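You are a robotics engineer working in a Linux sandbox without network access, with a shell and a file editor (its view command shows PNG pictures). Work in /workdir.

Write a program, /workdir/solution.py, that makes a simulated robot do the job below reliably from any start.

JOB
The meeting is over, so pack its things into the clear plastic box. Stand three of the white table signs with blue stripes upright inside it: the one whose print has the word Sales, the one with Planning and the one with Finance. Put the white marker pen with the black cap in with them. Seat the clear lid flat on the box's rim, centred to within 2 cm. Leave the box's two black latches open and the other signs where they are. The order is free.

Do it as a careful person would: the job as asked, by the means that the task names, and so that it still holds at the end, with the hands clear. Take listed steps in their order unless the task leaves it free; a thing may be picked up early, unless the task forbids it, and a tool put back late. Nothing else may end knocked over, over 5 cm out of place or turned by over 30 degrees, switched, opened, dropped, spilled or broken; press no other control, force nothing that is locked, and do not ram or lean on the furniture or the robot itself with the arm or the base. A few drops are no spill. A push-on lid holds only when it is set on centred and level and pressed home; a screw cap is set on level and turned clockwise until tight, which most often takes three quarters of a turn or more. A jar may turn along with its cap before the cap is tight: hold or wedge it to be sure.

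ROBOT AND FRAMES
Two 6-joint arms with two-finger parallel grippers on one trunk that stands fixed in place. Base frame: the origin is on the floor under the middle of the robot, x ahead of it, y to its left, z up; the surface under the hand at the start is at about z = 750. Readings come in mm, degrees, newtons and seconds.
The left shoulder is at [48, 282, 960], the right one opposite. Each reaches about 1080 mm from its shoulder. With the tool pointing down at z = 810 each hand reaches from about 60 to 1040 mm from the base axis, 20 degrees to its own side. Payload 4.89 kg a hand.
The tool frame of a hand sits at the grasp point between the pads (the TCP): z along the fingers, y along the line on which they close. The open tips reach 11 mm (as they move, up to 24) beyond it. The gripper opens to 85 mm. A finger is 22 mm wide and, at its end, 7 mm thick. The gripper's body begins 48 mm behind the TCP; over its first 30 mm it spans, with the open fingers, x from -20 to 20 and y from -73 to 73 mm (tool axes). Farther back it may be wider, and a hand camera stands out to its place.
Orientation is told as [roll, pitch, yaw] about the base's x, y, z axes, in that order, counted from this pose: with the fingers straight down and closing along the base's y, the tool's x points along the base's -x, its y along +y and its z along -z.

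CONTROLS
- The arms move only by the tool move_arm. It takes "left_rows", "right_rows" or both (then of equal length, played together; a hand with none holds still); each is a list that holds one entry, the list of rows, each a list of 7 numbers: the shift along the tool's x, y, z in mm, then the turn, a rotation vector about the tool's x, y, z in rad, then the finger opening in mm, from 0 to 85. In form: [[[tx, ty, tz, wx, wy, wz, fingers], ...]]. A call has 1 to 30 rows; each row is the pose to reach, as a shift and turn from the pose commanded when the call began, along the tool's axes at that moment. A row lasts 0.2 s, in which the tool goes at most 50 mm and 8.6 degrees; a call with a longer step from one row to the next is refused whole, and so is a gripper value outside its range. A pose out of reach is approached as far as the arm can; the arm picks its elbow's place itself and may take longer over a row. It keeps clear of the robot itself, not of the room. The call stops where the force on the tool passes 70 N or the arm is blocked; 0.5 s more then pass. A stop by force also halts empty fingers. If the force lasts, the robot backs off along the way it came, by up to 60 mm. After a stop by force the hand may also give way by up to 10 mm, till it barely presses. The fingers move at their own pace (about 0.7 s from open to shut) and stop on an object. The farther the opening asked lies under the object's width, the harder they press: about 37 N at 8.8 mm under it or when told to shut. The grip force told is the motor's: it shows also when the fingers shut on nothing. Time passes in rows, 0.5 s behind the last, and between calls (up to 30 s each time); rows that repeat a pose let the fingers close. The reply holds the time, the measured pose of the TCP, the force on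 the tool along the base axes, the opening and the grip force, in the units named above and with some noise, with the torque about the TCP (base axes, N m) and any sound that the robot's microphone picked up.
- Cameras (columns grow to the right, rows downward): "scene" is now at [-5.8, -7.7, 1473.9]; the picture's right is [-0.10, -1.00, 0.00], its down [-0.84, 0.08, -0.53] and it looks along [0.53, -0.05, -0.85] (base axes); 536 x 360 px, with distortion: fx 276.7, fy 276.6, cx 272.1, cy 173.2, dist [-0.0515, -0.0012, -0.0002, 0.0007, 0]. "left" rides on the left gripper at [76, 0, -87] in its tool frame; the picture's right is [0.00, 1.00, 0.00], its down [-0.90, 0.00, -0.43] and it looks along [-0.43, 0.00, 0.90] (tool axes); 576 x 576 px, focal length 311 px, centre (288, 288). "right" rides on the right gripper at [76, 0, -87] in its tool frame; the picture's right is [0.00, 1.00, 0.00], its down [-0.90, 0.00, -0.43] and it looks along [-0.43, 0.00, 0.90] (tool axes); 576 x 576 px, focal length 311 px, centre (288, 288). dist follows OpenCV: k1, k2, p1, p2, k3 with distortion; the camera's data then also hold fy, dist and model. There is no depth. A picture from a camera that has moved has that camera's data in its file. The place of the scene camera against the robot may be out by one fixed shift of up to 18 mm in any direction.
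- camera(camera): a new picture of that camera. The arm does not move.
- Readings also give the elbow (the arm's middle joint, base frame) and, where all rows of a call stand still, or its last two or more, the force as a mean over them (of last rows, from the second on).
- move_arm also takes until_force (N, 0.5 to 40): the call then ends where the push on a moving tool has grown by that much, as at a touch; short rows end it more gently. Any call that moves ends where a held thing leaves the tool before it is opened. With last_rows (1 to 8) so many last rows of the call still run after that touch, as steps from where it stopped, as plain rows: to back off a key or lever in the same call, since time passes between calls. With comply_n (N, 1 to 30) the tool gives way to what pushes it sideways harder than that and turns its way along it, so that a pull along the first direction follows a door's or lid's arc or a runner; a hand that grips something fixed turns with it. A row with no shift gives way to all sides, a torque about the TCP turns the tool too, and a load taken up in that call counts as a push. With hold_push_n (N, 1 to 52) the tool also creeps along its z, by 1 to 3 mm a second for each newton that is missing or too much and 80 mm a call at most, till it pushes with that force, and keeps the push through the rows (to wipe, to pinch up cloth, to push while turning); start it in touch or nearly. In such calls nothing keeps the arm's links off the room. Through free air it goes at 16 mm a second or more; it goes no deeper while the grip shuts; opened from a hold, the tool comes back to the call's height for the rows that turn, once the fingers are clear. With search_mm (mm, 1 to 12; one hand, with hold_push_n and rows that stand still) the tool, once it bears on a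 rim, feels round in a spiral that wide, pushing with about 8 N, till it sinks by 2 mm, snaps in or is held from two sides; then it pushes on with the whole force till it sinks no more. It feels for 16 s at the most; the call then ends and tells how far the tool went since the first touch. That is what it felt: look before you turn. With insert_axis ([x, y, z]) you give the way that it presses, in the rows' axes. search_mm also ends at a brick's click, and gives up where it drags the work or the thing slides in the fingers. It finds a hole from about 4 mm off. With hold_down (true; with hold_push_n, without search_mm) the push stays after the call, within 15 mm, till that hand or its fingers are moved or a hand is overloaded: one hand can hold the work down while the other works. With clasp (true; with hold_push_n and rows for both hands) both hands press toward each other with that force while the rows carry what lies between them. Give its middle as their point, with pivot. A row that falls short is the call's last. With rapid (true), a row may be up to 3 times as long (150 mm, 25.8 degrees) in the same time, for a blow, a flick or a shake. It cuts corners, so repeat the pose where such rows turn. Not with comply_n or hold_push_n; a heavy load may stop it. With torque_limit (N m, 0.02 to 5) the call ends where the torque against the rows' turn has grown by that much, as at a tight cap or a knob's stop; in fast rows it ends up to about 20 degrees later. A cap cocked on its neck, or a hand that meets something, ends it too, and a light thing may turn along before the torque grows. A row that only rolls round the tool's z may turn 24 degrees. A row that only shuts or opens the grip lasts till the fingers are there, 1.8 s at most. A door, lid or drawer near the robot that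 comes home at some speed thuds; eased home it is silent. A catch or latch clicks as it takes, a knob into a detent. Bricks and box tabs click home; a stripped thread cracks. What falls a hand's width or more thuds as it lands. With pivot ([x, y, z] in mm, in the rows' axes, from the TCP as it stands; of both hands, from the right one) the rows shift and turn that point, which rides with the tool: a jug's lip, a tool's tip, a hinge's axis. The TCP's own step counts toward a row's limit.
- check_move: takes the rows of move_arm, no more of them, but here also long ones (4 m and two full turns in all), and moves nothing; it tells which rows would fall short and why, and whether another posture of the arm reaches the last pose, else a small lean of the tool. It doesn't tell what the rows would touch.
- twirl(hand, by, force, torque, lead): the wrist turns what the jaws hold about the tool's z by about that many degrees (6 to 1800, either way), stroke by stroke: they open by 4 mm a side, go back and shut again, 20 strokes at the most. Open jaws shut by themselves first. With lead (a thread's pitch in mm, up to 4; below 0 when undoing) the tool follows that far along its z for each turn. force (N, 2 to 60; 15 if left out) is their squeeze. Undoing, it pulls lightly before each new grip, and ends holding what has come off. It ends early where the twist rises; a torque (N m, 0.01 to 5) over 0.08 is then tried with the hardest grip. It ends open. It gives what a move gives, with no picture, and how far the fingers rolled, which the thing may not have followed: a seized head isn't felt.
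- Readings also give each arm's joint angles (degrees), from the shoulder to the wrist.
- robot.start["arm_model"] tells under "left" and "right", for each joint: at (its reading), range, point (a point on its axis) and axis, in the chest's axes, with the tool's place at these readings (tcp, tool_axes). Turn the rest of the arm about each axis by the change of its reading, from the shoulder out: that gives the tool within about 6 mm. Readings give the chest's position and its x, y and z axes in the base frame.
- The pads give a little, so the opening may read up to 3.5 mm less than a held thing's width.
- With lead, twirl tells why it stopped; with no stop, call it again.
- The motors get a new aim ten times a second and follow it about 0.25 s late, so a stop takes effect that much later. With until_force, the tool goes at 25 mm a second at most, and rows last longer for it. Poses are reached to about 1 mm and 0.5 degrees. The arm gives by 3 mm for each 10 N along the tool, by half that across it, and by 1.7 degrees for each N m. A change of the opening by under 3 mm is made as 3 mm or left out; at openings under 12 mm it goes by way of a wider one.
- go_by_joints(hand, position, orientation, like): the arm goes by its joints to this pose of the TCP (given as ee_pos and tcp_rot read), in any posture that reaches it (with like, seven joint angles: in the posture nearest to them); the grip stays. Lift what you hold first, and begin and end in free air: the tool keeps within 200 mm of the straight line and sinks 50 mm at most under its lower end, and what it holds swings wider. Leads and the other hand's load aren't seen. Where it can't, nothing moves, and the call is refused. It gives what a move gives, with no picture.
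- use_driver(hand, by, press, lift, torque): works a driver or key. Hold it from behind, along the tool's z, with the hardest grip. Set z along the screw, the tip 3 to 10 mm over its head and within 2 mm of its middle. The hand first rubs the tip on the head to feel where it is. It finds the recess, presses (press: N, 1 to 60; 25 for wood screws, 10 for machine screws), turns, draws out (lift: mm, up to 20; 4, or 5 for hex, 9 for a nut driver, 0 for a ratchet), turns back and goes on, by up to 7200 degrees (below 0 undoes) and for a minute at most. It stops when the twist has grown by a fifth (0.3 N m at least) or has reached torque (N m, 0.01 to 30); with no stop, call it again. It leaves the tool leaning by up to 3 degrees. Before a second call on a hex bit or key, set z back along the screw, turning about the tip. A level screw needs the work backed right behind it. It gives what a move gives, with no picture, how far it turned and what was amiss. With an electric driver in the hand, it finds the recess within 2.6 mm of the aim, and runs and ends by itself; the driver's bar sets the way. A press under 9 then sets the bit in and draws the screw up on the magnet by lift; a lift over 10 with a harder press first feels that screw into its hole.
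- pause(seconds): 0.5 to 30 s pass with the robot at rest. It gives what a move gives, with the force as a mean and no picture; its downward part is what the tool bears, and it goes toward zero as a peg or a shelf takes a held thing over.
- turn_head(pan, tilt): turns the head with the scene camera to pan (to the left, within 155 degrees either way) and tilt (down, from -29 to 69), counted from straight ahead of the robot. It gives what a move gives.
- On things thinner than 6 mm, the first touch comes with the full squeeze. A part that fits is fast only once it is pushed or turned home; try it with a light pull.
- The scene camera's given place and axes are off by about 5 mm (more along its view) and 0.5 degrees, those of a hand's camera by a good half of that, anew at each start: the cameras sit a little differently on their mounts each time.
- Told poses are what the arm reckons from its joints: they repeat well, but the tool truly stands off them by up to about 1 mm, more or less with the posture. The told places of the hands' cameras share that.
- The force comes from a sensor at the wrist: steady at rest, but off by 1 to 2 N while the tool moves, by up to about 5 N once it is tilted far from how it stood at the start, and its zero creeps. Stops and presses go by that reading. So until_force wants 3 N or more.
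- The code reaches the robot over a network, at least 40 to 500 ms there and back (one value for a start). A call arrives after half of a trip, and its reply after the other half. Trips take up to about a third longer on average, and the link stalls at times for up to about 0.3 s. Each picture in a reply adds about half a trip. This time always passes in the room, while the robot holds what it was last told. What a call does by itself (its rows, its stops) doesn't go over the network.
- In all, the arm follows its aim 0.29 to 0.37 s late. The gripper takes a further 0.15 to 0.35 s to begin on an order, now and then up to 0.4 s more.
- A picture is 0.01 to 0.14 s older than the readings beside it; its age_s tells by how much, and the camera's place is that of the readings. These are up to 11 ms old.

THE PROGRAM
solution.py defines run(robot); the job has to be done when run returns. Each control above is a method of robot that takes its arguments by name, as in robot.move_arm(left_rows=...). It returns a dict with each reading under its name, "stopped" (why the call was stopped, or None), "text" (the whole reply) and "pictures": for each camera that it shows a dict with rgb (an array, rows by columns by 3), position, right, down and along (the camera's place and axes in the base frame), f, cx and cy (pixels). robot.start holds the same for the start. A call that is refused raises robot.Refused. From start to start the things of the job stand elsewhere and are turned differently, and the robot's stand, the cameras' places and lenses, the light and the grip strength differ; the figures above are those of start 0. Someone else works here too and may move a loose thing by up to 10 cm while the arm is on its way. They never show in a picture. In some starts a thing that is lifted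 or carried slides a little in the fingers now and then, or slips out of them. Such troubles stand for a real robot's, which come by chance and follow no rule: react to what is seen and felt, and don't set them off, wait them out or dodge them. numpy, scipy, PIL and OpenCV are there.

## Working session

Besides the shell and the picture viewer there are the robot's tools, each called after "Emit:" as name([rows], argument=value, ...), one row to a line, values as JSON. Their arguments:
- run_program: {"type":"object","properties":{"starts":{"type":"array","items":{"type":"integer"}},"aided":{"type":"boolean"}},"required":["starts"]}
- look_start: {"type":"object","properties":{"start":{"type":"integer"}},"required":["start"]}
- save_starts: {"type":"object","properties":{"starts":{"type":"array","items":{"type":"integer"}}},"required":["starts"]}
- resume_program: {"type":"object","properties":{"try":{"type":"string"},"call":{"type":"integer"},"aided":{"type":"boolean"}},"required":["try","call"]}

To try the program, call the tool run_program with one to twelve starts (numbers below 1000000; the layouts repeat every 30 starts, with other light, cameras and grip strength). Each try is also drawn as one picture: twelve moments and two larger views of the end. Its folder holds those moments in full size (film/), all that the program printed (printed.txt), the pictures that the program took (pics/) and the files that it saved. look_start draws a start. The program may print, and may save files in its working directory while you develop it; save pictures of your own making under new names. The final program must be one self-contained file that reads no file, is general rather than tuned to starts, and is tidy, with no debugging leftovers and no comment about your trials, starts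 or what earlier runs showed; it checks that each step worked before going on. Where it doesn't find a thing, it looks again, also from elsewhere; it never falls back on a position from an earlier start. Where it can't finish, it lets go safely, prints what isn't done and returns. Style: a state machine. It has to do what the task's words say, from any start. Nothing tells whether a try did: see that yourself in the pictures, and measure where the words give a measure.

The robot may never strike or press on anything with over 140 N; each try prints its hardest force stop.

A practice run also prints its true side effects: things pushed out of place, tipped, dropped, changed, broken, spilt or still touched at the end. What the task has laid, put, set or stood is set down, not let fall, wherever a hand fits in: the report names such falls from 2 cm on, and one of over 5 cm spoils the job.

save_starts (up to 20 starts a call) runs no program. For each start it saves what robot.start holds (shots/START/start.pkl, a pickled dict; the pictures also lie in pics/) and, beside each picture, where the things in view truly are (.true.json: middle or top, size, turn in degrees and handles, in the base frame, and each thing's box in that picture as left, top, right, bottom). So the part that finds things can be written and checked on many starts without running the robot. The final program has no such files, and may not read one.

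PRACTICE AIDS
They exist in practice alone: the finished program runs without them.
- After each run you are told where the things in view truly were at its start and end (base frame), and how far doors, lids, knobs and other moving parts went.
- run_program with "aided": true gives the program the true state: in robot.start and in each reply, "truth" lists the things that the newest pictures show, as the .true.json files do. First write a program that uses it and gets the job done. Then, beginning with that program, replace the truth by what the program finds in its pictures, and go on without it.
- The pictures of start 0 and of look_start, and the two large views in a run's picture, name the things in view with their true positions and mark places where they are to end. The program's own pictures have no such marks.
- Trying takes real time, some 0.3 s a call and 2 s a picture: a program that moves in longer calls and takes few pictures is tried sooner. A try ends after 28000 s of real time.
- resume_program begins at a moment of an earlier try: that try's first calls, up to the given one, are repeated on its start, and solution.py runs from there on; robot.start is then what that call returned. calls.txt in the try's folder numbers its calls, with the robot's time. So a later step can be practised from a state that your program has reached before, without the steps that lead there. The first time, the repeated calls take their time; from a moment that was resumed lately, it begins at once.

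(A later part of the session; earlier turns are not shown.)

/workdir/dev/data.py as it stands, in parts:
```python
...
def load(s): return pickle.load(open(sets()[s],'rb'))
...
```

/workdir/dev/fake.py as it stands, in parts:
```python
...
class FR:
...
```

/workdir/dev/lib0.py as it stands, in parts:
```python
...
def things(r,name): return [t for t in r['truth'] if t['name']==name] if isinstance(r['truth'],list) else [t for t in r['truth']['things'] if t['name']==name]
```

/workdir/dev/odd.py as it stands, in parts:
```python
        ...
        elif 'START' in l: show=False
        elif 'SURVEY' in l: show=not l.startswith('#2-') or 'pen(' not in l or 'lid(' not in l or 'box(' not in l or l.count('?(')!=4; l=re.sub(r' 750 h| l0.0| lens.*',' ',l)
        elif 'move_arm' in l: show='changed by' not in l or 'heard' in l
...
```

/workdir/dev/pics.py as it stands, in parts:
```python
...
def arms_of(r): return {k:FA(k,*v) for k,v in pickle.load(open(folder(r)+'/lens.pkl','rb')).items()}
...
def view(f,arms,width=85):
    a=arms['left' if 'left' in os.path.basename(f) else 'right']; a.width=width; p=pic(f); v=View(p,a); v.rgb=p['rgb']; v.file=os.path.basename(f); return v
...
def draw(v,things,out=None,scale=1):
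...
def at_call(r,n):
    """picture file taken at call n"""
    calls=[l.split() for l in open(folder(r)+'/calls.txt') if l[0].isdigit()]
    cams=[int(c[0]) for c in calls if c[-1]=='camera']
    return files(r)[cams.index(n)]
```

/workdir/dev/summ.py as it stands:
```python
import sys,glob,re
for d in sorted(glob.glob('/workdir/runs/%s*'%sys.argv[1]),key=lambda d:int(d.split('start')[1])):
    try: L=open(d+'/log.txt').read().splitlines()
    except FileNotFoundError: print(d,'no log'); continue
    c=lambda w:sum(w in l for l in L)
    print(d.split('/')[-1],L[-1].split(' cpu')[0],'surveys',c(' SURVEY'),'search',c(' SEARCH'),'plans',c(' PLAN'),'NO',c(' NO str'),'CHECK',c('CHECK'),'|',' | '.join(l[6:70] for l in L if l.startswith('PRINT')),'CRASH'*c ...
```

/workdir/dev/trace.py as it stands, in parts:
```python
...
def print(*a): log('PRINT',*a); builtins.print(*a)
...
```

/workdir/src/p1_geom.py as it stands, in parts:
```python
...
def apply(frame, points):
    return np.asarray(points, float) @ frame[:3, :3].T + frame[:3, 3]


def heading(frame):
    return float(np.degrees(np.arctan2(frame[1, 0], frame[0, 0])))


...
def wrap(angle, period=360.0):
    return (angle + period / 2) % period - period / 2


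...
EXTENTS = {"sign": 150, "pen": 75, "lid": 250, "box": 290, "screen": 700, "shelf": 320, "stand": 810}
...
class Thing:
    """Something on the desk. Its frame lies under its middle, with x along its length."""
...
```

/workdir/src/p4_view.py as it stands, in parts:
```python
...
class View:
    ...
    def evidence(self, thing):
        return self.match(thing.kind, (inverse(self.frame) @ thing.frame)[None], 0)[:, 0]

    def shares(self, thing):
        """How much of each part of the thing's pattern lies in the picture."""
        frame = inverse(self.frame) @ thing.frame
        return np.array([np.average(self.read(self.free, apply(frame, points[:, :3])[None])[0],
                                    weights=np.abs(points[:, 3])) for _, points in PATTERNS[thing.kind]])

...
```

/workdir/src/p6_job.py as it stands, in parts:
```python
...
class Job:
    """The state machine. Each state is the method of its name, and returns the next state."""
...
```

Emit:
run_program(starts=[3,9,10,11,12,13,14,15], aided=true)

```text
start 3: the program ran to its end; ended at 692 s after 280 calls; force stops 0; side effects: none; picture: runs/020_start3/film.png
truly, at the start (base frame, mm): table sign middle [734.0, -251.0, 804.0], turned -78.0 degrees; storage box top [594.0, 249.0, 754.0], turned -87.0 degrees; table sign middle [441.0, -571.0, 804.0], turned -26.0 degrees; table sign middle [307.0, 420.0, 804.0], turned -94.0 degrees; marker pen middle [458.0, 530.0, 759.0], turned -90.0 degrees; clear box lid middle [413.0, -182.0, 758.0], turned 8.0 degrees; rim of the clear storage box top [594.0, 249.0, 881.0], turned -87.0 degrees; clear storage box middle [594.0, 249.0, 822.0], turned -87.0 degrees; left latch of the clear box middle [583.0, 457.0, 860.0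], turned to 158.0 degrees (shut 0.0, open 158.0); right latch of the clear box middle [605.0, 41.0, 860.0], turned to 158.0 degrees (shut 0.0, open 158.0); black marker pen cap middle [511.0, 530.0, 760.0], turned -90.0 degrees
truly, at the end (base frame, mm): table sign middle [658.0, 287.0, 808.0], turned -87.0 degrees; storage box top [594.0, 248.0, 754.0], turned -87.0 degrees; table sign middle [529.0, 280.0, 808.0], turned -87.0 degrees; table sign middle [593.0, 285.0, 808.0], turned -87.0 degrees; marker pen middle [588.0, 152.0, 764.0], turned -88.0 degrees; clear box lid middle [596.0, 249.0, 889.0], turned 93.0 degrees; rim of the clear storage box top [594.0, 248.0, 881.0], turned -87.0 degrees; left latch of the clear box middle [584.0, 456.0, 860.0], turned to 158.0 degrees (shut 0.0, open 158.0); earbud case lid middle [745.0, -462.0, 937.0], turned to -0.0 degrees (shut 0.0, open 100.0); earbud case middle [745.0, -462.0, 916.0], turned -70.0 degrees; table sign middle [600.0, 700.0, 804.0], turned -76.0 degrees
truly, parts that move: left latch of the clear box turns from 0 (shut) to 158 (open) degrees: 158 at the start, 158 to 158 on the way, 158 at the end; right latch of the clear box turns from 0 (shut) to 158 (open) degrees: 158 at the start, 158 to 158 on the way, 158 at the end; earbud case lid turns from 0 (shut) to 100 (open) degrees: -0 at the start, -0 to -0 on the way, -0 at the end; canister flap turns from 0 (shut) to 130 (open) degrees: -0 at the start, -0 to -0 on the way, -0 at the end; right cable flap turns from 0 (shut) to 100 (open) degrees: -0 at the start, -0 to -0 on the way, -0 at the end; right pedestal top drawer slides from 0 (shut) to 360 (open) mm: 0 at the start, 0 to 0 on the way, 0 at the end
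Setback: the Sales slipped out of the fingers
Setback: the Planning slipped out of the fingers
All is packed and the lid is seated.

start 9: the program ran to its end; ended at 547 s after 251 calls; force stops 0; side effects: none; picture: runs/020_start9/film.png
truly, at the start (base frame, mm): table sign middle [761.0, -330.0, 804.0], turned -67.0 degrees; storage box top [608.0, 160.0, 754.0], turned 107.0 degrees; table sign middle [497.0, -627.0, 804.0], turned 130.0 degrees; table sign middle [279.0, -11.0, 804.0], turned -99.0 degrees; marker pen middle [508.0, 430.0, 759.0], turned -90.0 degrees; clear box lid middle [418.0, -314.0, 758.0], turned 8.0 degrees; rim of the clear storage box top [608.0, 160.0, 881.0], turned 107.0 degrees; clear storage box middle [608.0, 160.0, 822.0], turned 107.0 degrees; right latch of the clear box middle [546.0, 358.0, 860.0], turned to 158.0 degrees (shut 0.0, open 158.0); left latch of the clear box middle [670.0, -39.0, 860.0], turned to 158.0 degrees (shut 0.0, open 158.0)
truly, at the end (base frame, mm): table sign middle [537.0, 175.0, 808.0], turned -73.0 degrees; storage box top [609.0, 159.0, 754.0], turned 107.0 degrees; table sign middle [660.0, 211.0, 808.0], turned -73.0 degrees; table sign middle [597.0, 193.0, 808.0], turned -73.0 degrees; marker pen middle [650.0, 62.0, 764.0], turned -73.0 degrees; clear box lid middle [610.0, 160.0, 889.0], turned 107.0 degrees; rim of the clear storage box top [609.0, 159.0, 881.0], turned 107.0 degrees; right latch of the clear box middle [548.0, 358.0, 860.0], turned to 158.0 degrees (shut 0.0, open 158.0); table sign middle [650.0, 600.0, 804.0], turned -76.0 degrees; earbud case lid middle [795.0, -562.0, 937.0], turned to -0.0 degrees (shut 0.0, open 100.0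)
truly, parts that move: right latch of the clear box turns from 0 (shut) to 158 (open) degrees: 158 at the start, 158 to 158 on the way, 158 at the end; left latch of the clear box turns from 0 (shut) to 158 (open) degrees: 158 at the start, 158 to 158 on the way, 158 at the end; earbud case lid turns from 0 (shut) to 100 (open) degrees: -0 at the start, -0 to -0 on the way, -0 at the end; canister flap turns from 0 (shut) to 130 (open) degrees: -0 at the start, -0 to -0 on the way, -0 at the end; right cable flap turns from 0 (shut) to 100 (open) degrees: -0 at the start, -0 to -0 on the way, -0 at the end; drawer key turns from 0 (shut) to 90 (open) degrees: 90 at the start, 90 to 90 on the way, 90 at the end; right pedestal top drawer slides from 0 (shut) to 360 (open) mm: 0 at the start, 0 to 0 on the way, 0 at the end
Setback: the Planning slipped out of the fingers
Setback: the lid slipped out of the fingers
All is packed and the lid is seated.

start 10: the program ran to its end; ended at 1182 s after 539 calls; force stops 0; side effects: none; picture: runs/020_start10/film.png
truly, at the start (base frame, mm): table sign middle [784.0, 6.0, 804.0], turned 99.0 degrees; storage box top [569.0, 221.0, 754.0], turned -89.0 degrees; table sign middle [519.0, -482.0, 804.0], turned 66.0 degrees; table sign middle [289.0, 141.0, 804.0], turned -87.0 degrees; marker pen middle [508.0, 530.0, 759.0], turned -90.0 degrees; clear box lid middle [429.0, -179.0, 758.0], turned 8.0 degrees; rim of the clear storage box top [569.0, 221.0, 881.0], turned -89.0 degrees; left latch of the clear box middle [567.0, 429.0, 860.0], turned to 158.0 degrees (shut 0.0, open 158.0); right latch of the clear box middle [571.0, 13.0, 860.0], turned to 158.0 degrees (shut 0.0, open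 158.0); clear storage box middle [569.0, 221.0, 822.0], turned -89.0 degrees; power bank middle [846.0, -391.0, 917.0], turned -133.0 degrees; earbud case lid middle [795.0, -462.0, 937.0], turned to -0.0 degrees (shut 0.0, open 100.0); earbud case middle [795.0, -462.0, 916.0], turned -70.0 degrees; canister flap middle [906.0, -441.0, 1032.0], turned to -0.0 degrees (shut 0.0, open 130.0); yellow canister lid middle [905.0, -442.0, 1020.0], turned -123.0 degrees
truly, at the end (base frame, mm): table sign middle [569.0, 257.0, 808.0], turned 90.0 degrees; table sign middle [505.0, 258.0, 808.0], turned 90.0 degrees; table sign middle [631.0, 257.0, 808.0], turned -90.0 degrees; marker pen middle [559.0, 111.0, 764.0], turned -90.0 degrees; clear box lid middle [595.0, 208.0, 903.0], turned 89.0 degrees; rim of the clear storage box top [568.0, 221.0, 881.0], turned -89.0 degrees; left latch of the clear box middle [566.0, 429.0, 860.0], turned to 158.0 degrees (shut 0.0, open 158.0)
truly, parts that move: left latch of the clear box turns from 0 (shut) to 158 (open) degrees: 158 at the start, 158 to 158 on the way, 158 at the end; right latch of the clear box turns from 0 (shut) to 158 (open) degrees: 158 at the start, 158 to 158 on the way, 158 at the end; earbud case lid turns from 0 (shut) to 100 (open) degrees: -0 at the start, -0 to -0 on the way, -0 at the end; canister flap turns from 0 (shut) to 130 (open) degrees: -0 at the start, -0 to -0 on the way, -0 at the end; right cable flap turns from 0 (shut) to 100 (open) degrees: -0 at the start, -0 to -0 on the way, -0 at the end; right pedestal top drawer slides from 0 (shut) to 360 (open) mm: 0 at the start, 0 to 0 on the way, 0 at the end; drawer key turns from 0 (shut) to 90 (open) degrees: 90 at the start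, 90 to 90 on the way, 90 at the end
Setback: the lid slipped out of the fingers
Setback: the lid slipped out of the fingers
Setback: move_arm was refused: row 4 steps farther than a row can; nothing moved
Setback: move_arm was refused: row 4 steps farther than a row can; nothing moved
Not done: the Sales sign is not standing in the box; the Planning sign is not standing in the box; the Finance sign is not standing in the box; the lid is not seated on the box.

start 11: the program ran to its end; ended at 921 s after 416 calls; force stops 0; side effects: sign tipped; sign on the floor; sign was dropped, not set down; picture: runs/020_start11/film.png
truly, at the start (base frame, mm): table sign middle [746.0, -240.0, 804.0], turned -72.0 degrees; storage box top [519.0, 221.0, 754.0], turned -89.0 degrees; table sign middle [355.0, -584.0, 804.0], turned -65.0 degrees; table sign middle [293.0, 280.0, 804.0], turned 80.0 degrees; marker pen middle [458.0, 530.0, 759.0], turned -90.0 degrees; clear box lid middle [430.0, -210.0, 758.0], turned 8.0 degrees; rim of the clear storage box top [519.0, 221.0, 881.0], turned -89.0 degrees; left latch of the clear box middle [517.0, 430.0, 860.0], turned to 158.0 degrees (shut 0.0, open 158.0); right latch of the clear box middle [521.0, 13.0, 860.0], turned to 158.0 degrees (shut 0.0, open 158.0); clear storage box middle [519.0, 221.0, 822.0], turned -89.0 degrees
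truly, at the end (base frame, mm): table sign middle [457.0, 259.0, 808.0], turned -90.0 degrees; storage box top [519.0, 222.0, 754.0], turned -90.0 degrees; table sign middle [519.0, 256.0, 808.0], turned -90.0 degrees; table sign middle [352.0, 308.0, 14.0], turned 99.0 degrees; marker pen middle [531.0, 108.0, 764.0], turned 90.0 degrees; clear box lid middle [430.0, -210.0, 758.0], turned 8.0 degrees; rim of the clear storage box top [519.0, 222.0, 881.0], turned -90.0 degrees; left latch of the clear box middle [517.0, 430.0, 860.0], turned to 158.0 degrees (shut 0.0, open 158.0); earbud case lid middle [746.0, -461.0, 937.0], turned to -0.0 degrees (shut 0.0, open 100.0); earbud case middle [746.0, -461.0, 916.0], turned -70.0 degrees; table sign middle [600.0, 700.0, 804.0], turned -76.0 degrees
truly, parts that move: left latch of the clear box turns from 0 (shut) to 158 (open) degrees: 158 at the start, 158 to 158 on the way, 158 at the end; right latch of the clear box turns from 0 (shut) to 158 (open) degrees: 158 at the start, 158 to 158 on the way, 158 at the end; earbud case lid turns from 0 (shut) to 100 (open) degrees: -0 at the start, -0 to -0 on the way, -0 at the end; canister flap turns from 0 (shut) to 130 (open) degrees: -0 at the start, -0 to -0 on the way, -0 at the end; right cable flap turns from 0 (shut) to 100 (open) degrees: -0 at the start, -0 to -0 on the way, -0 at the end; right pedestal top drawer slides from 0 (shut) to 360 (open) mm: 0 at the start, 0 to 0 on the way, 0 at the end; power bank button slides from 0 (shut) to 1 (open) mm: -0 at the start, -0 to -0 on the way, -0 at the end
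Setback: the Sales slipped out of the fingers
Setback: the Finance slipped out of the fingers
Setback: move_arm was refused: row 6 steps farther than a row can; nothing moved
Setback: move_arm was refused: row 6 steps farther than a row can; nothing moved
Not done: the Finance sign is not standing in the box; the lid is not seated on the box.

start 12: the program ran to its end; ended at 568 s after 304 calls; force stops 0; side effects: sign was dropped, not set down; table sign was let fall 16 cm into its place; picture: runs/020_start12/film.png
truly, at the start (base frame, mm): table sign middle [837.0, -146.0, 804.0], turned 102.0 degrees; storage box top [619.0, 121.0, 754.0], turned -89.0 degrees; table sign middle [692.0, -636.0, 804.0], turned 60.0 degrees; table sign middle [375.0, 53.0, 804.0], turned -113.0 degrees; marker pen middle [558.0, 430.0, 759.0], turned -90.0 degrees; clear box lid middle [467.0, -337.0, 758.0], turned 8.0 degrees; rim of the clear storage box top [619.0, 121.0, 881.0], turned -89.0 degrees; left latch of the clear box middle [617.0, 329.0, 860.0], turned to 158.0 degrees (shut 0.0, open 158.0); clear storage box middle [619.0, 121.0, 822.0], turned -89.0 degrees; right latch of the clear box middle [621.0, -87.0, 860.0], turned to 158.0 degrees (shut 0.0, open 158.0); earbud case lid middle [845.0, -562.0, 937.0], turned to -0.0 degrees (shut 0.0, open 100.0)
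truly, at the end (base frame, mm): table sign middle [681.0, 155.0, 808.0], turned -89.0 degrees; storage box top [618.0, 120.0, 754.0], turned -89.0 degrees; table sign middle [615.0, 154.0, 808.0], turned 91.0 degrees; table sign middle [554.0, 154.0, 808.0], turned -89.0 degrees; marker pen middle [629.0, 6.0, 764.0], turned 90.0 degrees; clear box lid middle [620.0, 120.0, 889.0], turned 91.0 degrees; rim of the clear storage box top [618.0, 120.0, 881.0], turned -89.0 degrees; left latch of the clear box middle [616.0, 328.0, 860.0], turned to 158.0 degrees (shut 0.0, open 158.0)
truly, parts that move: left latch of the clear box turns from 0 (shut) to 158 (open) degrees: 158 at the start, 158 to 158 on the way, 158 at the end; right latch of the clear box turns from 0 (shut) to 158 (open) degrees: 158 at the start, 158 to 158 on the way, 158 at the end; earbud case lid turns from 0 (shut) to 100 (open) degrees: -0 at the start, -0 to -0 on the way, -0 at the end; right cable flap turns from 0 (shut) to 100 (open) degrees: -0 at the start, -0 to -0 on the way, -0 at the end; canister flap turns from 0 (shut) to 130 (open) degrees: -0 at the start, -0 to -0 on the way, -0 at the end; right pedestal top drawer slides from 0 (shut) to 360 (open) mm: 0 at the start, 0 to 0 on the way, 0 at the end
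Setback: the Sales slipped out of the fingers
Setback: the Sales slipped out of the fingers
Setback: move_arm was refused: row 4 steps farther than a row can; nothing moved
Setback: move_arm was refused: row 4 steps farther than a row can; nothing moved
All is packed and the lid is seated.

start 13: the program ran to its end; ended at 521 s after 232 calls; force stops 0; side effects: none; picture: runs/020_start13/film.png
truly, at the start (base frame, mm): table sign middle [761.0, -330.0, 804.0], turned -67.0 degrees; storage box top [569.0, 121.0, 754.0], turned -89.0 degrees; table sign middle [464.0, -573.0, 804.0], turned -162.0 degrees; table sign middle [326.0, 187.0, 804.0], turned -107.0 degrees; marker pen middle [508.0, 430.0, 759.0], turned -90.0 degrees; clear box lid middle [429.0, -303.0, 758.0], turned 8.0 degrees; rim of the clear storage box top [569.0, 121.0, 881.0], turned -89.0 degrees; right latch of the clear box middle [571.0, -87.0, 860.0], turned to 158.0 degrees (shut 0.0, open 158.0); clear storage box middle [569.0, 121.0, 822.0], turned -89.0 degrees; left latch of the clear box middle [567.0, 329.0, 860.0], turned to 158.0 degrees (shut 0.0, open 158.0)
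truly, at the end (base frame, mm): table sign middle [565.0, 156.0, 808.0], turned -89.0 degrees; storage box top [569.0, 122.0, 754.0], turned -90.0 degrees; table sign middle [632.0, 158.0, 808.0], turned -90.0 degrees; table sign middle [505.0, 157.0, 808.0], turned -90.0 degrees; marker pen middle [576.0, 5.0, 764.0], turned 90.0 degrees; clear box lid middle [571.0, 123.0, 889.0], turned 90.0 degrees; rim of the clear storage box top [569.0, 122.0, 881.0], turned -90.0 degrees; left latch of the clear box middle [567.0, 330.0, 860.0], turned to 158.0 degrees (shut 0.0, open 158.0); table sign middle [650.0, 600.0, 804.0], turned -76.0 degrees; earbud case lid middle [795.0, -562.0, 937.0], turned to -0.0 degrees (shut 0.0, open 100.0)
truly, parts that move: right latch of the clear box turns from 0 (shut) to 158 (open) degrees: 158 at the start, 158 to 158 on the way, 158 at the end; left latch of the clear box turns from 0 (shut) to 158 (open) degrees: 158 at the start, 158 to 158 on the way, 158 at the end; earbud case lid turns from 0 (shut) to 100 (open) degrees: -0 at the start, -0 to -0 on the way, -0 at the end; canister flap turns from 0 (shut) to 130 (open) degrees: -0 at the start, -0 to -0 on the way, -0 at the end; right cable flap turns from 0 (shut) to 100 (open) degrees: -0 at the start, -0 to -0 on the way, -0 at the end; right pedestal top drawer slides from 0 (shut) to 360 (open) mm: 0 at the start, 0 to 0 on the way, 0 at the end; drawer key turns from 0 (shut) to 90 (open) degrees: 90 at the start, 90 to 90 on the way, 90 at the end
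Setback: the pen slipped out of the fingers
All is packed and the lid is seated.

start 14: the program ran to its end; ended at 519 s after 268 calls; force stops 0; side effects: table sign was let fall 5 cm into its place; picture: runs/020_start14/film.png
truly, at the start (base frame, mm): table sign middle [752.0, -350.0, 804.0], turned 99.0 degrees; storage box top [569.0, 121.0, 754.0], turned -89.0 degrees; table sign middle [441.0, -711.0, 804.0], turned 27.0 degrees; table sign middle [309.0, 146.0, 804.0], turned 62.0 degrees; marker pen middle [508.0, 430.0, 759.0], turned -90.0 degrees; clear box lid middle [410.0, -387.0, 758.0], turned 8.0 degrees; rim of the clear storage box top [569.0, 121.0, 881.0], turned -89.0 degrees; clear storage box middle [569.0, 121.0, 822.0], turned -89.0 degrees; left latch of the clear box middle [567.0, 329.0, 860.0], turned to 158.0 degrees (shut 0.0, open 158.0); right latch of the clear box middle [571.0, -87.0, 860.0], turned to 158.0 degrees (shut 0.0, open 158.0); earbud case lid middle [795.0, -562.0, 937.0], turned to -0.0 degrees (shut 0.0, open 100.0); power bank middle [846.0, -491.0, 917.0], turned -133.0 degrees; earbud case middle [795.0, -562.0, 916.0], turned -70.0 degrees; canister flap middle [906.0, -541.0, 1032.0], turned to -0.0 degrees (shut 0.0, open 130.0); yellow canister lid middle [905.0, -542.0, 1020.0], turned -123.0 degrees; wipes canister middle [905.0, -542.0, 963.0], turned -123.0 degrees
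truly, at the end (base frame, mm): table sign middle [570.0, 157.0, 808.0], turned 91.0 degrees; storage box top [570.0, 121.0, 754.0], turned -90.0 degrees; table sign middle [634.0, 158.0, 808.0], turned 90.0 degrees; table sign middle [506.0, 157.0, 808.0], turned 90.0 degrees; marker pen middle [582.0, 12.0, 764.0], turned -90.0 degrees; clear box lid middle [571.0, 122.0, 889.0], turned 91.0 degrees; rim of the clear storage box top [570.0, 121.0, 881.0], turned -90.0 degrees; left latch of the clear box middle [569.0, 329.0, 860.0], turned to 158.0 degrees (shut 0.0, open 158.0); table sign middle [650.0, 600.0, 804.0], turned -76.0 degrees
truly, parts that move: left latch of the clear box turns from 0 (shut) to 158 (open) degrees: 158 at the start, 158 to 158 on the way, 158 at the end; right latch of the clear box turns from 0 (shut) to 158 (open) degrees: 158 at the start, 158 to 158 on the way, 158 at the end; earbud case lid turns from 0 (shut) to 100 (open) degrees: -0 at the start, -0 to -0 on the way, -0 at the end; canister flap turns from 0 (shut) to 130 (open) degrees: -0 at the start, -0 to -0 on the way, -0 at the end; right cable flap turns from 0 (shut) to 100 (open) degrees: -0 at the start, -0 to -0 on the way, -0 at the end; right pedestal top drawer slides from 0 (shut) to 360 (open) mm: 0 at the start, 0 to 0 on the way, 0 at the end
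Setback: the Sales slipped out of the fingers
Setback: the Sales slipped out of the fingers
All is packed and the lid is seated.

start 15: the program ran to its end; ended at 544 s after 258 calls; force stops 0; side effects: sign was dropped, not set down; table sign was let fall 14 cm into its place; picture: runs/020_start15/film.png
truly, at the start (base frame, mm): table sign middle [761.0, -280.0, 804.0], turned -67.0 degrees; storage box top [562.0, 183.0, 754.0], turned -96.0 degrees; table sign middle [629.0, -634.0, 804.0], turned -171.0 degrees; table sign middle [314.0, 101.0, 804.0], turned -89.0 degrees; marker pen middle [508.0, 480.0, 759.0], turned -90.0 degrees; clear box lid middle [466.0, -230.0, 758.0], turned 8.0 degrees; rim of the clear storage box top [562.0, 183.0, 881.0], turned -96.0 degrees; right latch of the clear box middle [542.0, -24.0, 860.0], turned to 158.0 degrees (shut 0.0, open 158.0); clear storage box middle [562.0, 183.0, 822.0], turned -96.0 degrees; left latch of the clear box middle [582.0, 390.0, 860.0], turned to 158.0 degrees (shut 0.0, open 158.0)
truly, at the end (base frame, mm): table sign middle [504.0, 226.0, 808.0], turned -96.0 degrees; storage box top [563.0, 182.0, 754.0], turned -96.0 degrees; table sign middle [630.0, 211.0, 808.0], turned -96.0 degrees; table sign middle [568.0, 237.0, 808.0], turned -95.0 degrees; marker pen middle [562.0, 72.0, 764.0], turned -95.0 degrees; clear box lid middle [566.0, 182.0, 889.0], turned -96.0 degrees; rim of the clear storage box top [563.0, 182.0, 881.0], turned -96.0 degrees; left latch of the clear box middle [584.0, 390.0, 860.0], turned to 158.0 degrees (shut 0.0, open 158.0); table sign middle [650.0, 650.0, 804.0], turned -76.0 degrees
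truly, parts that move: right latch of the clear box turns from 0 (shut) to 158 (open) degrees: 158 at the start, 158 to 158 on the way, 158 at the end; left latch of the clear box turns from 0 (shut) to 158 (open) degrees: 158 at the start, 158 to 158 on the way, 158 at the end; earbud case lid turns from 0 (shut) to 100 (open) degrees: -0 at the start, -0 to -0 on the way, -0 at the end; canister flap turns from 0 (shut) to 130 (open) degrees: -0 at the start, -0 to -0 on the way, -0 at the end; right cable flap turns from 0 (shut) to 100 (open) degrees: -0 at the start, -0 to -0 on the way, -0 at the end; right pedestal top drawer slides from 0 (shut) to 360 (open) mm: 0 at the start, 0 to 0 on the way, 0 at the end; drawer key turns from 0 (shut) to 90 (open) degrees: 90 at the start, 90 to 90 on the way, 90 at the end
Setback: move_arm was refused: row 4 steps farther than a row can; nothing moved
Setback: the Finance slipped out of the fingers
All is packed and the lid is seated.
```

```bash
cd /workdir; sed -i "s/'DROP','SLIP'/'DROP','SHORT'/; s/elif 'SURVEY' in l: show=not/elif 'START' in l: show=False\n        elif 'SURVEY' in l: show=not/" dev/odd.py; python dev/summ.py 020 | cut -c1-90
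```

```text
020_start3 #278-280 t692 surveys 1 search 2 plans 8 NO 1 CHECK 0 | Setback: the Sales slip
020_start9 #249-251 t547 surveys 1 search 2 plans 7 NO 3 CHECK 0 | Setback: the Planning s
020_start10 #535-537 t1182 surveys 5 search 11 plans 7 NO 27 CHECK 0 | Setback: the lid sl
020_start11 #412-414 t921 surveys 5 search 4 plans 6 NO 9 CHECK 0 | Setback: the Sales sli
020_start12 #300-302 t568 surveys 1 search 3 plans 7 NO 4 CHECK 0 | Setback: the Sales sli
020_start13 #229-232 t520 surveys 1 search 1 plans 6 NO 2 CHECK 0 | Setback: the pen slipp
020_start14 #266-268 t519 surveys 1 search 2 plans 7 NO 3 CHECK 0 | Setback: the Sales sli
020_start15 #255-257 t544 surveys 1 search 1 plans 9 NO 10 CHECK 0 | Setback: move_arm was
```

```bash
cd /workdir; python dev/odd.py '020_start1[245]' | cut -c1-170
```

```text
== 020_start12
#2-34 t46 SURVEY box(619 121 91 ) lid(467 -338 8 ) pen(569 428 -2 ) screen(886 -30 90 ) ?(692 -637 60 ) ?(838 -148 102 ) ?(375 51 67 ) ?(700 598 104 ) ?(700 847 110 )
sight #39  ok str 0.71 share 1.00 moved 78.4 leg 0.67 [0.58 0.57 0.6 ] (671 918 750 h114 l0.0)
#122 move_arm [684.6, 95.4, 1037.2] w 16.0 F [-0.4, -0.1, -0.3]  {'heard': 'thud'}
DROP Sales [685.0, 95.0, 1037.0]
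PRINT Setback: the Sales slipped out of the fingers
#125-136 t268 SEARCH Sales (688 145 755 h92 l0.2) sure=0 lost=0 done=0 err [-0.1, 0.0, 0.3] yaw-0.3 truetilt 0
#145-148 t285 INSPECT Sales (687 143 755 h92 l0.2) sure=1 lost=0 done=0 err [-0.4, -2.1, 0.3] yaw-0.3 truetilt 0
#159 move_arm [680.0, 155.7, 961.6] w 16.0 F [0.8, -0.2, 0.3]  {'heard': 'thud'}
DROP Sales [680.0, 156.0, 962.0]
PRINT Setback: the Sales slipped out of the fingers
#162-171 t328 SEARCH Sales (403 80 769 h-113 l99.6) sure=0 lost=0 done=0 err [-20.4, 47.7, -43.5] yaw+0.0 truetilt 0
sight #183 Sales NO str -0.03 share 1.00 moved 0.0 leg 0.87 [0.52 0.35 0.38]
PRINT Setback: move_arm was refused: row 4 steps farther than a row can; nothing moved
sight #194 Sales NO str -0.03 share 1.00 moved 0.0 leg 0.83 [0.55 0.4  0.43]
PRINT Setback: move_arm was refused: row 4 steps farther than a row can; nothing moved
sight #205 Sales NO str 0.01 share 1.00 moved 0.0 leg 0.92 [0.53 0.42 0.4 ]
sight #208 Sales NO str -0.10 share 1.00 moved 0.0 leg 0.79 [0.33 0.19 0.22]
#202-208 t382 INSPECT Sales (403 80 769 h-113 l99.6) sure=0 lost=1 done=0 err [-20.4, 47.7, -43.5] yaw+0.0 truetilt 0
#208-219 t399 SEARCH Sales (680 155 750 h91 l0.0) sure=0 lost=0 done=0 err [1.6, -2.1, -4.5] yaw+0.1 truetilt 0
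#219-222 t408 INSPECT Sales (682 157 750 h91 l0.0) sure=1 lost=0 done=0 err [4.0, -0.4, -4.5] yaw-0.2 truetilt 0
hooked at [-1.3, 0.3, 9.5, 2.4, -0.1, -0.3]
== 020_start14
#2-34 t46 SURVEY box(569 122 91 ) lid(410 -386 8 ) pen(517 431 0 ) screen(839 -28 90 ) ?(752 -349 99 ) ?(442 -710 27 ) ?(309 147 62 ) ?(650 600 104 ) ?(598 -91 1 )
sight #45  NO str 0.07 share 1.00 moved 0.0 leg 0.56 [0.45 0.23 0.33]
sight #48  NO str 0.02 share 1.00 moved 0.0 leg 0.68 [0.36 0.33 0.23]
#42-48 t82 INSPECT  (598 -91 750 h1 l0.0) sure=0 lost=0 done=0 err [-153.8, 258.5, -0.5] yaw+81.7 truetilt 0
DROP Sales [569.0, 157.0, 893.0]
PRINT Setback: the Sales slipped out of the fingers
#106-119 t225 SEARCH Sales (568 157 750 h91 l0.0) sure=0 lost=0 done=0 err [-0.7, 0.1, -4.5] yaw-0.3 truetilt 0
#125-128 t237 INSPECT Sales (565 156 750 h90 l0.0) sure=1 lost=0 done=0 err [-4.3, -0.7, -4.5] yaw-0.5 truetilt 0
DROP Sales [569.0, 156.0, 894.0]
PRINT Setback: the Sales slipped out of the fingers
#144-153 t287 SEARCH Sales (571 159 750 h90 l0.0) sure=0 lost=0 done=0 err [2.5, 2.5, -4.5] yaw+0.4 truetilt 0
#159-162 t300 INSPECT Sales (573 158 750 h90 l0.0) sure=1 lost=0 done=0 err [3.6, 0.8, -4.5] yaw+0.3 truetilt 0
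sight #250 box NO str 0.37 share 0.65 moved 0.0
hooked at [-0.5, 0.2, 9.2, 2.1, 0.4, 0.0]
== 020_start15
#2-34 t50 SURVEY box(562 184 84 ) lid(465 -229 8 ) pen(517 479 -3 ) screen(838 22 90 ) ?(313 102 91 ) ?(760 -280 113 ) ?(628 -634 9 ) ?(651 653 754 h103 l2.9) ?(831 -208 
sight #42  ok str 0.46 share 0.69 moved 11.7 leg 0.72 [0.69 0.68 0.65] (653 650 754 h105 l2.9)
#34-42 t78 INSPECT other sign (653 650 754 h105 l2.9) sure=0 lost=0 done=0 err [1.1, 1.4, 3.0] yaw+1.4 truetilt 0
sight #50  NO str 0.03 share 1.00 moved 0.0 leg 0.64 [0.26 0.18 0.17]
sight #53  NO str 0.08 share 1.00 moved 0.0 leg 0.62 [0.47 0.36 0.39]
#45-53 t100 INSPECT  (831 -208 749 h88 l4.8) sure=0 lost=0 done=0 err [74.6, 73.6, -1.3] yaw-24.5 truetilt 0
PRINT Setback: move_arm was refused: row 4 steps farther than a row can; nothing moved
sight #82 box NO str 0.37 share 0.26 moved 0.0
#106 move_arm [565.3, 218.1, 1011.1] w 15.9 F [0.0, 0.3, 0.0]  {'heard': 'thud'}
DROP Finance [565.0, 218.0, 1011.0]
PRINT Setback: the Finance slipped out of the fingers
#109-118 t228 SEARCH Finance (567 191 750 h84 l0.0) sure=0 lost=0 done=0 err [-0.1, -29.0, -4.5] yaw+0.3 truetilt 0
#124-127 t258 INSPECT Finance (568 197 750 h84 l0.0) sure=1 lost=0 done=0 err [1.2, -23.3, -4.5] yaw-0.1 truetilt 0
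sight #130 Finance NO str 0.19 share 0.65 moved 0.0 leg 0.36 [0.35 0.26 0.37]
#130-133 t267 INSPECT Finance (568 196 750 h84 l0.0) sure=1 lost=0 done=0 err [1.3, -23.6, -4.5] yaw-0.1 truetilt 0
sight #136 Finance NO str 0.18 share 0.65 moved 0.0 leg 0.36 [0.29 0.21 0.34]
DROP Finance [566.0, 220.0, 846.0]
#151-154 t313 INSPECT Finance (566 221 754 h85 l0.0) sure=1 lost=0 done=1 err [-0.9, -16.0, -0.5] yaw-0.2 truetilt 0
sight #185 Planning NO str 0.25 share 0.73 moved 0.0 leg 0.35 [0.73 0.93 0.67]
sight #191 Planning NO str 0.25 share 0.74 moved 0.0 leg 0.35 [0.73 0.93 0.66]
sight #220 lid NO str 0.32 share 0.23 moved 0.0
sight #226 lid NO str 0.35 share 0.24 moved 0.0
sight #237 box NO str 0.38 share 0.48 moved 0.0
```

```bash
cd /workdir; python dev/odd.py '020_start[39]' 020_start13 | grep -v SURVEY | cut -c1-170; sed -n '/#219-222/,+14p' runs/020_start12/log.txt | cut -c1-150;  sed -n '/#136-/,+12p;/#133-/,+8p' runs/020_start15/log.txt | cut -c1-150
```

```text
== 020_start3
#92 move_arm [667.9, -106.3, 1035.8] w 16.0 F [0.4, 0.2, 0.0]  {'heard': 'thud'}
DROP Sales [668.0, -106.0, 1036.0]
PRINT Setback: the Sales slipped out of the fingers
#95-104 t239 SEARCH Sales (629 -167 778 h-92 l99.7) sure=0 lost=0 done=0 err [-0.9, 2.4, 0.7] yaw+0.1 truetilt 99
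#112-115 t263 INSPECT Sales (631 -170 778 h-92 l99.7) sure=1 lost=0 done=0 err [0.9, 0.1, 0.7] yaw+0.3 truetilt 99
#151 move_arm [441.5, -569.9, 1022.8] w 0.0 F [0.3, 0.8, -0.8] stopped in row 12 (right hand): the held thing left the tool; the comm {'heard': 'thud'}
PRINT Setback: the Planning slipped out of the fingers
#153-162 t379 SEARCH Planning (441 -566 750 h155 l0.0) sure=0 lost=0 done=0 err [1.7, 0.9, -0.5] yaw-0.1 truetilt 0
#165-168 t392 INSPECT Sales (631 -167 778 h-92 l99.7) sure=1 lost=0 done=0 err [1.0, 2.3, 0.7] yaw+0.4 truetilt 99
#168-168 t392 PLAN Sales ('right', [623.0, -168.0, 812.0, 10.0, 1.0, -92.0], 'foot', 'DESK', '(540 -469 750 h150 l0.0)', 2) ->APPROACH
sight #259 box NO str 0.36 share 0.65 moved 0.0
DROP lid [459.0, 242.0, 925.0]
== 020_start9
#34-42 t85 INSPECT other sign (650 599 750 h104 l0.0) sure=0 lost=0 done=0 err [-0.4, -1.0, -0.5] yaw-0.3 truetilt 0
sight #50  ok str 0.60 share 1.00 moved 133.8 leg 0.39 [0.94 0.69 0.64] (761 -332 750 h113 l0.0)
sight #53  NO str 0.73 share 1.00 moved 0.0 leg 0.69 [0.95 0.71 0.64]
sight #56  NO str 0.70 share 1.00 moved 0.0 leg 0.50 [0.95 0.67 0.65]
#50-56 t111 INSPECT  (761 -331 750 h113 l0.0) sure=0 lost=0 done=0 err [-0.2, -0.7, -0.5] yaw-0.3 truetilt 0
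sight #78 box NO str 0.36 share 0.23 moved 0.0
#126 move_arm [503.1, -555.5, 1024.5] w 0.0 F [0.2, -0.4, -0.4] stopped in row 5 (right hand): the held thing left the tool; the comma {'heard': 'thud'}
DROP Planning [503.0, -556.0, 1024.0]
PRINT Setback: the Planning slipped out of the fingers
#129-138 t292 SEARCH Planning (494 -631 750 h131 l0.0) sure=0 lost=0 done=0 err [-0.9, 0.1, -0.5] yaw+0.3 truetilt 0
#200 move_arm [397.4, -175.5, 860.2] w 0.0 F [0.6, -0.1, -0.2] stopped in row 6 (right hand): the held thing left the tool; the comma
PRINT Setback: the lid slipped out of the fingers
#202-211 t465 SEARCH lid (417 -319 750 h8 l0.0) sure=0 lost=0 done=0 err [0.4, -0.0, 0.0] yaw-0.1 truetilt 0
== 020_start13
sight #47  NO str 0.03 share 1.00 moved 0.0 leg 0.68 [0.41 0.37 0.37]
sight #50  NO str 0.02 share 1.00 moved 0.0 leg 0.68 [0.45 0.37 0.33]
#42-50 t102 INSPECT  (596 -91 750 h180 l0.0) sure=0 lost=0 done=0 err [-164.5, 239.1, -0.5] yaw+66.8 truetilt 0
#73 move_arm [543.4, 229.8, 954.9] w 30.4 F [-0.2, 0.3, 0.8]  {'heard': 'thud'}
DROP pen [543.0, 230.0, 955.0]
PRINT Setback: the pen slipped out of the fingers
#76-85 t168 SEARCH pen (608 112 750 h113 l0.0) sure=0 lost=0 done=0 err [-1.6, 1.0, -4.5] yaw+0.6 truetilt 90
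#88-91 t176 INSPECT pen (609 110 750 h112 l0.0) sure=1 lost=0 done=0 err [-0.8, -1.6, -4.5] yaw-0.5 truetilt 90
sight #116 pen ok str 0.44 share 1.00 moved 8.0  (566 6 754 h180 l0.0)
#219-222 t408 cpu1.0 INSPECT Sales (682 157 750 h91 l0.0) sure=1 lost=0 done=0 err [4.0, -0.4, -4.5] yaw-0.2 truetilt 0 
#222-222 t408 cpu0.3 PLAN Sales ('left', [680.0, 157.0, 852.0, -10.0, -0.0, 91.0], '', 'box', '(683 156 754 h91 l0.0)', 2) ->APPROACH
    sight #227 Sales ok str 0.52 share 0.84 moved 1.7 leg 0.45 [0.89 0.72 0.64] 
#222-229 t427 cpu0.7 APPROACH  ->TAKE
#229-231 t432 cpu0.0 TAKE  ->CARRY
    sight #234 box ok str 0.65 share 0.72 moved 0.8  
#231-234 t433 cpu0.4 CARRY  ->SET_DOWN
      #236 move_arm [682.4, 156.4, 850.9] w 4.0 F [0.4, 0.3, 0.3] stopped in row 19 (left hand): the force on the tool changed by as muc 
#234-238 t450 cpu0.0 SET_DOWN  
    sight #241 box ok str 0.87 share 0.97 moved 0.6  
#238-241 t452 cpu0.8 INSPECT box (619 121 750 h91 l0.0) sure=1 lost=0 done=0 err [-0.0, -0.4, -2.0] yaw-0.3 truetilt 0 
    sight #244 Sales ok str 0.64 share 1.00 moved 1.3 leg 0.59 [0.94 0.7  0.63] 
#241-244 t456 cpu1.1 INSPECT Sales (683 155 754 h91 l0.0) sure=1 lost=0 done=1 err [0.5, -1.9, -0.5] yaw-0.4 truetilt 0 
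    sight #247 Finance ok str 0.73 share 1.00 moved 0.6 leg 0.71 [0.65 0.59 0.96] 
#244-247 t461 cpu1.0 INSPECT Finance (376 52 750 h67 l0.0) sure=1 lost=0 done=0 err [0.9, -0.9, -0.5] yaw+0.5 truetilt 0 
#133-133 t267 cpu0.2 PLAN Finance ('left', [568.0, 196.0, 842.0, 0.0, -0.0, 84.0], '', 'box', '(565 220 754 h84 l0.0)', 2) ->APPROACH
    sight #136 Finance NO str 0.18 share 0.65 moved 0.0 leg 0.36 [0.29 0.21 0.34] 
#133-138 t281 cpu0.7 APPROACH  ->TAKE
#138-140 t286 cpu0.0 TAKE  ->CARRY
    sight #143 box ok str 0.53 share 0.43 moved 2.3  
#140-143 t288 cpu0.4 CARRY  ->SET_DOWN
   DROP Finance [566.0, 220.0, 846.0]
#143-148 t306 cpu0.0 SET_DOWN  
    sight #151 box ok str 0.67 share 0.63 moved 0.4  
```

```bash
cd /workdir; python dev/odd.py '020_start11' | grep -v SURVEY | cut -c1-170 | head -14; python dev/odd.py '020_start10' | cut -c1-170 | head -50
```

```text
== 020_start11
DROP Sales [605.0, -4.0, 1035.0]
PRINT Setback: the Sales slipped out of the fingers
#97-106 t202 SEARCH Sales (371 -325 836 h-138 l95.6) sure=0 lost=0 done=0 err [62.3, 78.6, 54.3] yaw-27.8 truetilt 105
sight #119 Sales ok str 0.64 share 1.00 moved 116.0 leg 0.65 [0.91 0.66 0.64] (323 -381 793 h-111 l104.7)
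#114-119 t241 INSPECT Sales (323 -381 793 h-111 l104.7) sure=1 lost=0 done=0 err [-0.4, 1.4, 2.2] yaw-0.8 truetilt 105
#133 move_arm [377.2, 269.7, 1026.5] w 16.0 F [-1.1, 0.3, -0.7]  {'heard': 'thud, thud'}
DROP Finance [377.0, 270.0, 1026.0]
PRINT Setback: the Finance slipped out of the fingers
#136-145 t290 SEARCH Finance (377 271 935 h83 l0.5) sure=0 lost=1 done=0 err [101.0, 632.2, 211.0] yaw+13.3 truetilt 105
#145-154 t322 SEARCH Finance (600 513 796 h66 l30.4) sure=0 lost=0 done=0 err [241.8, 231.6, 828.1] yaw-32.8 truetilt 103
sight #163 Finance NO str -0.02 share 1.00 moved 0.0 leg 0.70 [0.34 0.12 0.18]
sight #166 Finance NO str 0.02 share 1.00 moved 0.0 leg 0.57 [0.44 0.34 0.33]
#160-166 t369 INSPECT Finance (600 513 796 h66 l30.4) sure=0 lost=1 done=0 err [-6.2, -160.4, 38.1] yaw-37.8 truetilt 0
== 020_start10
sight #48  NO str 0.08 share 0.70 moved 0.0 leg 0.75 [0.55 0.49 0.41]
sight #51  NO str 0.07 share 0.83 moved 0.0 leg 0.62 [0.33 0.27 0.11]
#45-51 t90 INSPECT  (834 -238 747 h89 l2.8) sure=0 lost=0 done=0 err [52.6, -244.2, -3.6] yaw-9.6 truetilt 0
sight #74 box NO str 0.33 share 0.20 moved 0.0
sight #114 Finance NO str 0.30 share 0.45 moved 0.0 leg 0.38 [0.71 0.67 0.82]
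sight #148 Finance NO str 0.30 share 0.45 moved 0.0 leg 0.38 [0.7  0.67 0.82]
#179 move_arm [380.4, -62.4, 889.7] w 0.0 F [0.0, -0.5, 0.4] stopped in row 9 (right hand): the held thing left the tool; the comma
PRINT Setback: the lid slipped out of the fingers
#181-190 t376 SEARCH lid (402 -227 750 h8 l0.0) sure=0 lost=0 done=0 err [-2.3, -0.6, 0.0] yaw+0.0 truetilt 0
#220 move_arm [425.6, 219.1, 996.8] w 0.0 F [-0.4, 0.5, 0.0] stopped in row 20 (right hand): the held thing left the tool; the comm
PRINT Setback: the lid slipped out of the fingers
#222-233 t451 SEARCH lid (594 208 895 h89 l1.1) sure=0 lost=0 done=0 err [-0.8, -0.5, -0.4] yaw+0.2 truetilt 1
#236-239 t459 INSPECT lid (594 208 895 h89 l1.1) sure=1 lost=0 done=0 err [-0.4, 0.2, -0.4] yaw-0.1 truetilt 1
sight #245 Sales NO str 0.29 share 0.70 moved 0.0 leg 0.59 [0.95 0.72 0.65]
sight #248 Sales NO str 0.23 share 0.69 moved 0.0 leg 0.59 [0.94 0.72 0.66]
#242-248 t473 INSPECT Sales (568 255 754 h91 l0.0) sure=0 lost=1 done=0 err [-1.1, -2.2, -0.5] yaw+0.6 truetilt 0
#248-257 t485 SEARCH Sales (568 255 754 h91 l0.0) sure=0 lost=1 done=0 err [-1.1, -2.2, -0.5] yaw+0.6 truetilt 0
#257-264 t512 SEARCH Sales -> setback
PRINT Setback: move_arm was refused: row 4 steps farther than a row can; nothing moved
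#265-266 t514 SEARCH Sales -> setback
PRINT Setback: move_arm was refused: row 4 steps farther than a row can; nothing moved
#267-296 t556 SURVEY box(566 222 90 ) lid(594 208 895 h89 l1.1) pen(567 112 754 h1 ) screen(839 71 90 ) Sales(739 16 774 h88 l103.0) Finance(630 257 754 h90 ) Planning(50
sight #307 Sales NO str 0.06 share 0.83 moved 0.0 leg 0.72 [0.39 0.27 0.3 ]
sight #312 Sales NO str 0.03 share 1.00 moved 0.0 leg 0.80 [0.38 0.22 0.24]
#304-312 t590 INSPECT Sales (739 16 774 h88 l103.0) sure=0 lost=1 done=0 err [159.8, -242.5, -45.7] yaw-1.7 truetilt 0
#312-346 t638 SURVEY box(567 221 90 ) lid(594 208 895 h89 l1.1) pen(569 112 754 h-0 ) screen(839 71 90 ) Finance(630 257 754 h90 ) Planning(504 258 754 h90 )
#346-380 t715 SURVEY box(567 221 90 ) lid(594 208 895 h89 l1.1) pen(569 112 754 h-0 ) screen(839 71 90 ) Sales(739 -79 774 h92 l103.0) Finance(630 257 754 h90 ) Planning(
sight #383 Sales NO str 0.04 share 1.00 moved 0.0 leg 0.69 [0.34 0.18 0.21]
sight #386 Sales NO str 0.01 share 1.00 moved 0.0 leg 0.96 [0.33 0.18 0.17]
#380-386 t755 INSPECT Sales (739 -79 774 h92 l103.0) sure=0 lost=1 done=0 err [160.3, -334.3, -45.7] yaw+1.7 truetilt 0
#386-420 t802 SURVEY box(567 221 90 ) lid(594 208 895 h89 l1.1) pen(569 112 754 h-0 ) screen(839 71 90 ) Sales(578 -610 774 h0 l103.0) Finance(630 257 754 h90 ) Planning(
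sight #423 Sales NO str 0.03 share 1.00 moved 0.0 leg 0.76 [0.38 0.14 0.17]
sight #426 Sales NO str 0.03 share 1.00 moved 0.0 leg 0.71 [0.42 0.35 0.34]
#420-426 t840 INSPECT Sales (578 -610 774 h0 l103.0) sure=0 lost=1 done=0 err [9.3, -919.5, -45.7] yaw-89.6 truetilt 0
sight #432 Finance NO str 0.21 share 0.77 moved 0.0 leg 0.71 [0.71 0.63 0.91]
sight #435 Finance NO str 0.26 share 0.67 moved 0.0 leg 0.55 [0.7  0.66 0.91]
#426-435 t859 INSPECT Finance (630 257 754 h90 l0.0) sure=0 lost=1 done=0 err [-0.5, 0.0, -0.5] yaw-0.1 truetilt 0
#435-444 t871 SEARCH Finance (630 257 754 h90 l0.0) sure=0 lost=1 done=0 err [-0.5, 0.0, -0.5] yaw-0.1 truetilt 0
#444-455 t910 SEARCH Finance (568 259 750 h91 l0.0) sure=0 lost=0 done=0 err [-1.4, 2.1, -4.5] yaw+0.5 truetilt 0
sight #458 Finance NO str 0.19 share 1.00 moved 0.0 leg 0.57 [0.89 0.72 0.64]
sight #463 Finance NO str 0.12 share 0.70 moved 0.0 leg 0.72 [0.64 0.69 0.58]
#455-463 t952 INSPECT Finance (568 259 750 h91 l0.0) sure=0 lost=1 done=0 err [-1.4, 2.1, -4.5] yaw+0.5 truetilt 0
#463-472 t965 SEARCH Finance (562 262 775 h88 l63.4) sure=0 lost=0 done=0 err [-21.6, 1.8, -9.0] yaw-1.5 truetilt 0
sight #475 Finance NO str 0.14 share 0.90 moved 0.0 leg 0.73 [0.66 0.65 0.56]
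sight #479 Finance NO str 0.02 share 0.76 moved 0.0 leg 0.72 [0.33 0.22 0.28]
#472-479 t1007 INSPECT Finance (562 262 775 h88 l63.4) sure=0 lost=1 done=0 err [-21.6, 1.8, -9.0] yaw-1.5 truetilt 0
sight #482 Planning NO str 0.18 share 0.69 moved 0.0 leg 0.71 [0.72 0.95 0.68]
sight #485 Planning NO str 0.32 share 0.67 moved 0.0 leg 0.54 [0.74 0.9  0.6 ]
#479-485 t1018 INSPECT Planning (504 258 754 h90 l0.0) sure=0 lost=1 done=0 err [-1.4, -0.4, -0.5] yaw+0.0 truetilt 0
```

```bash
cd /workdir; cat > dev/replay.py <<'E'
from fake import *
NAMES={'sign':'table sign','pen':'marker pen','lid':'clear box lid','box':'clear storage box'}
def miss(th,truth):
    c=[t for t in truth if t['name']==NAMES.get(th.kind)]
    if not c: return None,None
    m=th.middle if th.kind!='pen' else apply(th.frame,[-9,0,9.5])
    t=min(c,key=lambda t:np.linalg.norm(t['centre']-m)); yaw=t['yaw']+(90 if th.kind=='pen' else 0)
    e=m-t['centre']+[0,0,{'box':2}.get(th.kind,0)]
    return float(np.linalg.norm(e)+abs(np.radians(wrap(heading(th.frame)-yaw,180)))*EXTENTS[th.kind]*.5),t
def job_of(rec):
    j=Job(FR(0)); j.things[:]=[Thing(k,f,n,lost=l) for k,f,n,l in rec['things']]; j.box,j.lid,j.pen,j.screen=j.things[:4]
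    return j,j.things[rec['index']]
def records(pats,name='sights'):
    for pat in pats:
        for d in sorted(glob.glob('/workdir/runs/%s/%s.pkl'%(pat,name))):
            r=d.split('/')[-2]; A=arms_of(r)
            for rec in pickle.load(open(d,'rb')): rec['run']=r; rec['arms']=A; yield rec
E
sed -i "s#^def folder(r): .*#def folder(r): return '/workdir/runs/'+r if os.path.isdir('/workdir/runs/'+r) else sorted(glob.glob('/workdir/runs/%s*'%r))[-1]#" dev/pics.py
./py - <<'E'
from replay import *
want=[('020_start15',127),('020_start15',130),('020_start15',185),('020_start10',245),('020_start10',432),('020_start10',114)]
ims=[]
for rec in records(['020_start15','020_start10']):
    if (rec['run'],rec['n']) in want:
        j,t=job_of(rec); v=view(at_call(rec['run'],rec['n']),rec['arms'],rec['width'])
        if rec['result'] is not None: t.frame=rec['result']
        print(rec['run'],rec['n'],v.evidence(t),v.shares(t))
        ims.append(draw(v,[t])[20:440,78:498])
cv2.imwrite('/tmp/m.png',np.vstack([np.hstack(ims[:3]),np.hstack(ims[3:])]))
E
```

```text
020_start15 127 [0.42 0.56 0.24 0.31] [1.   1.   0.35 0.38]
020_start15 130 [0.15 0.17 0.05 0.04] [1.   1.   0.29 0.32]
020_start15 185 [0.24 0.24 0.09 0.2 ] [1.   1.   0.45 0.48]
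020_start10 114 [0.45 0.59 0.   0.01] [0.88 0.91 0.01 0.01]
020_start10 245 [0.1  0.26 0.25 0.55] [0.37 0.42 1.   1.  ]
020_start10 432 [0.11 0.39 0.1  0.27] [0.62 0.9  0.64 0.91]
```

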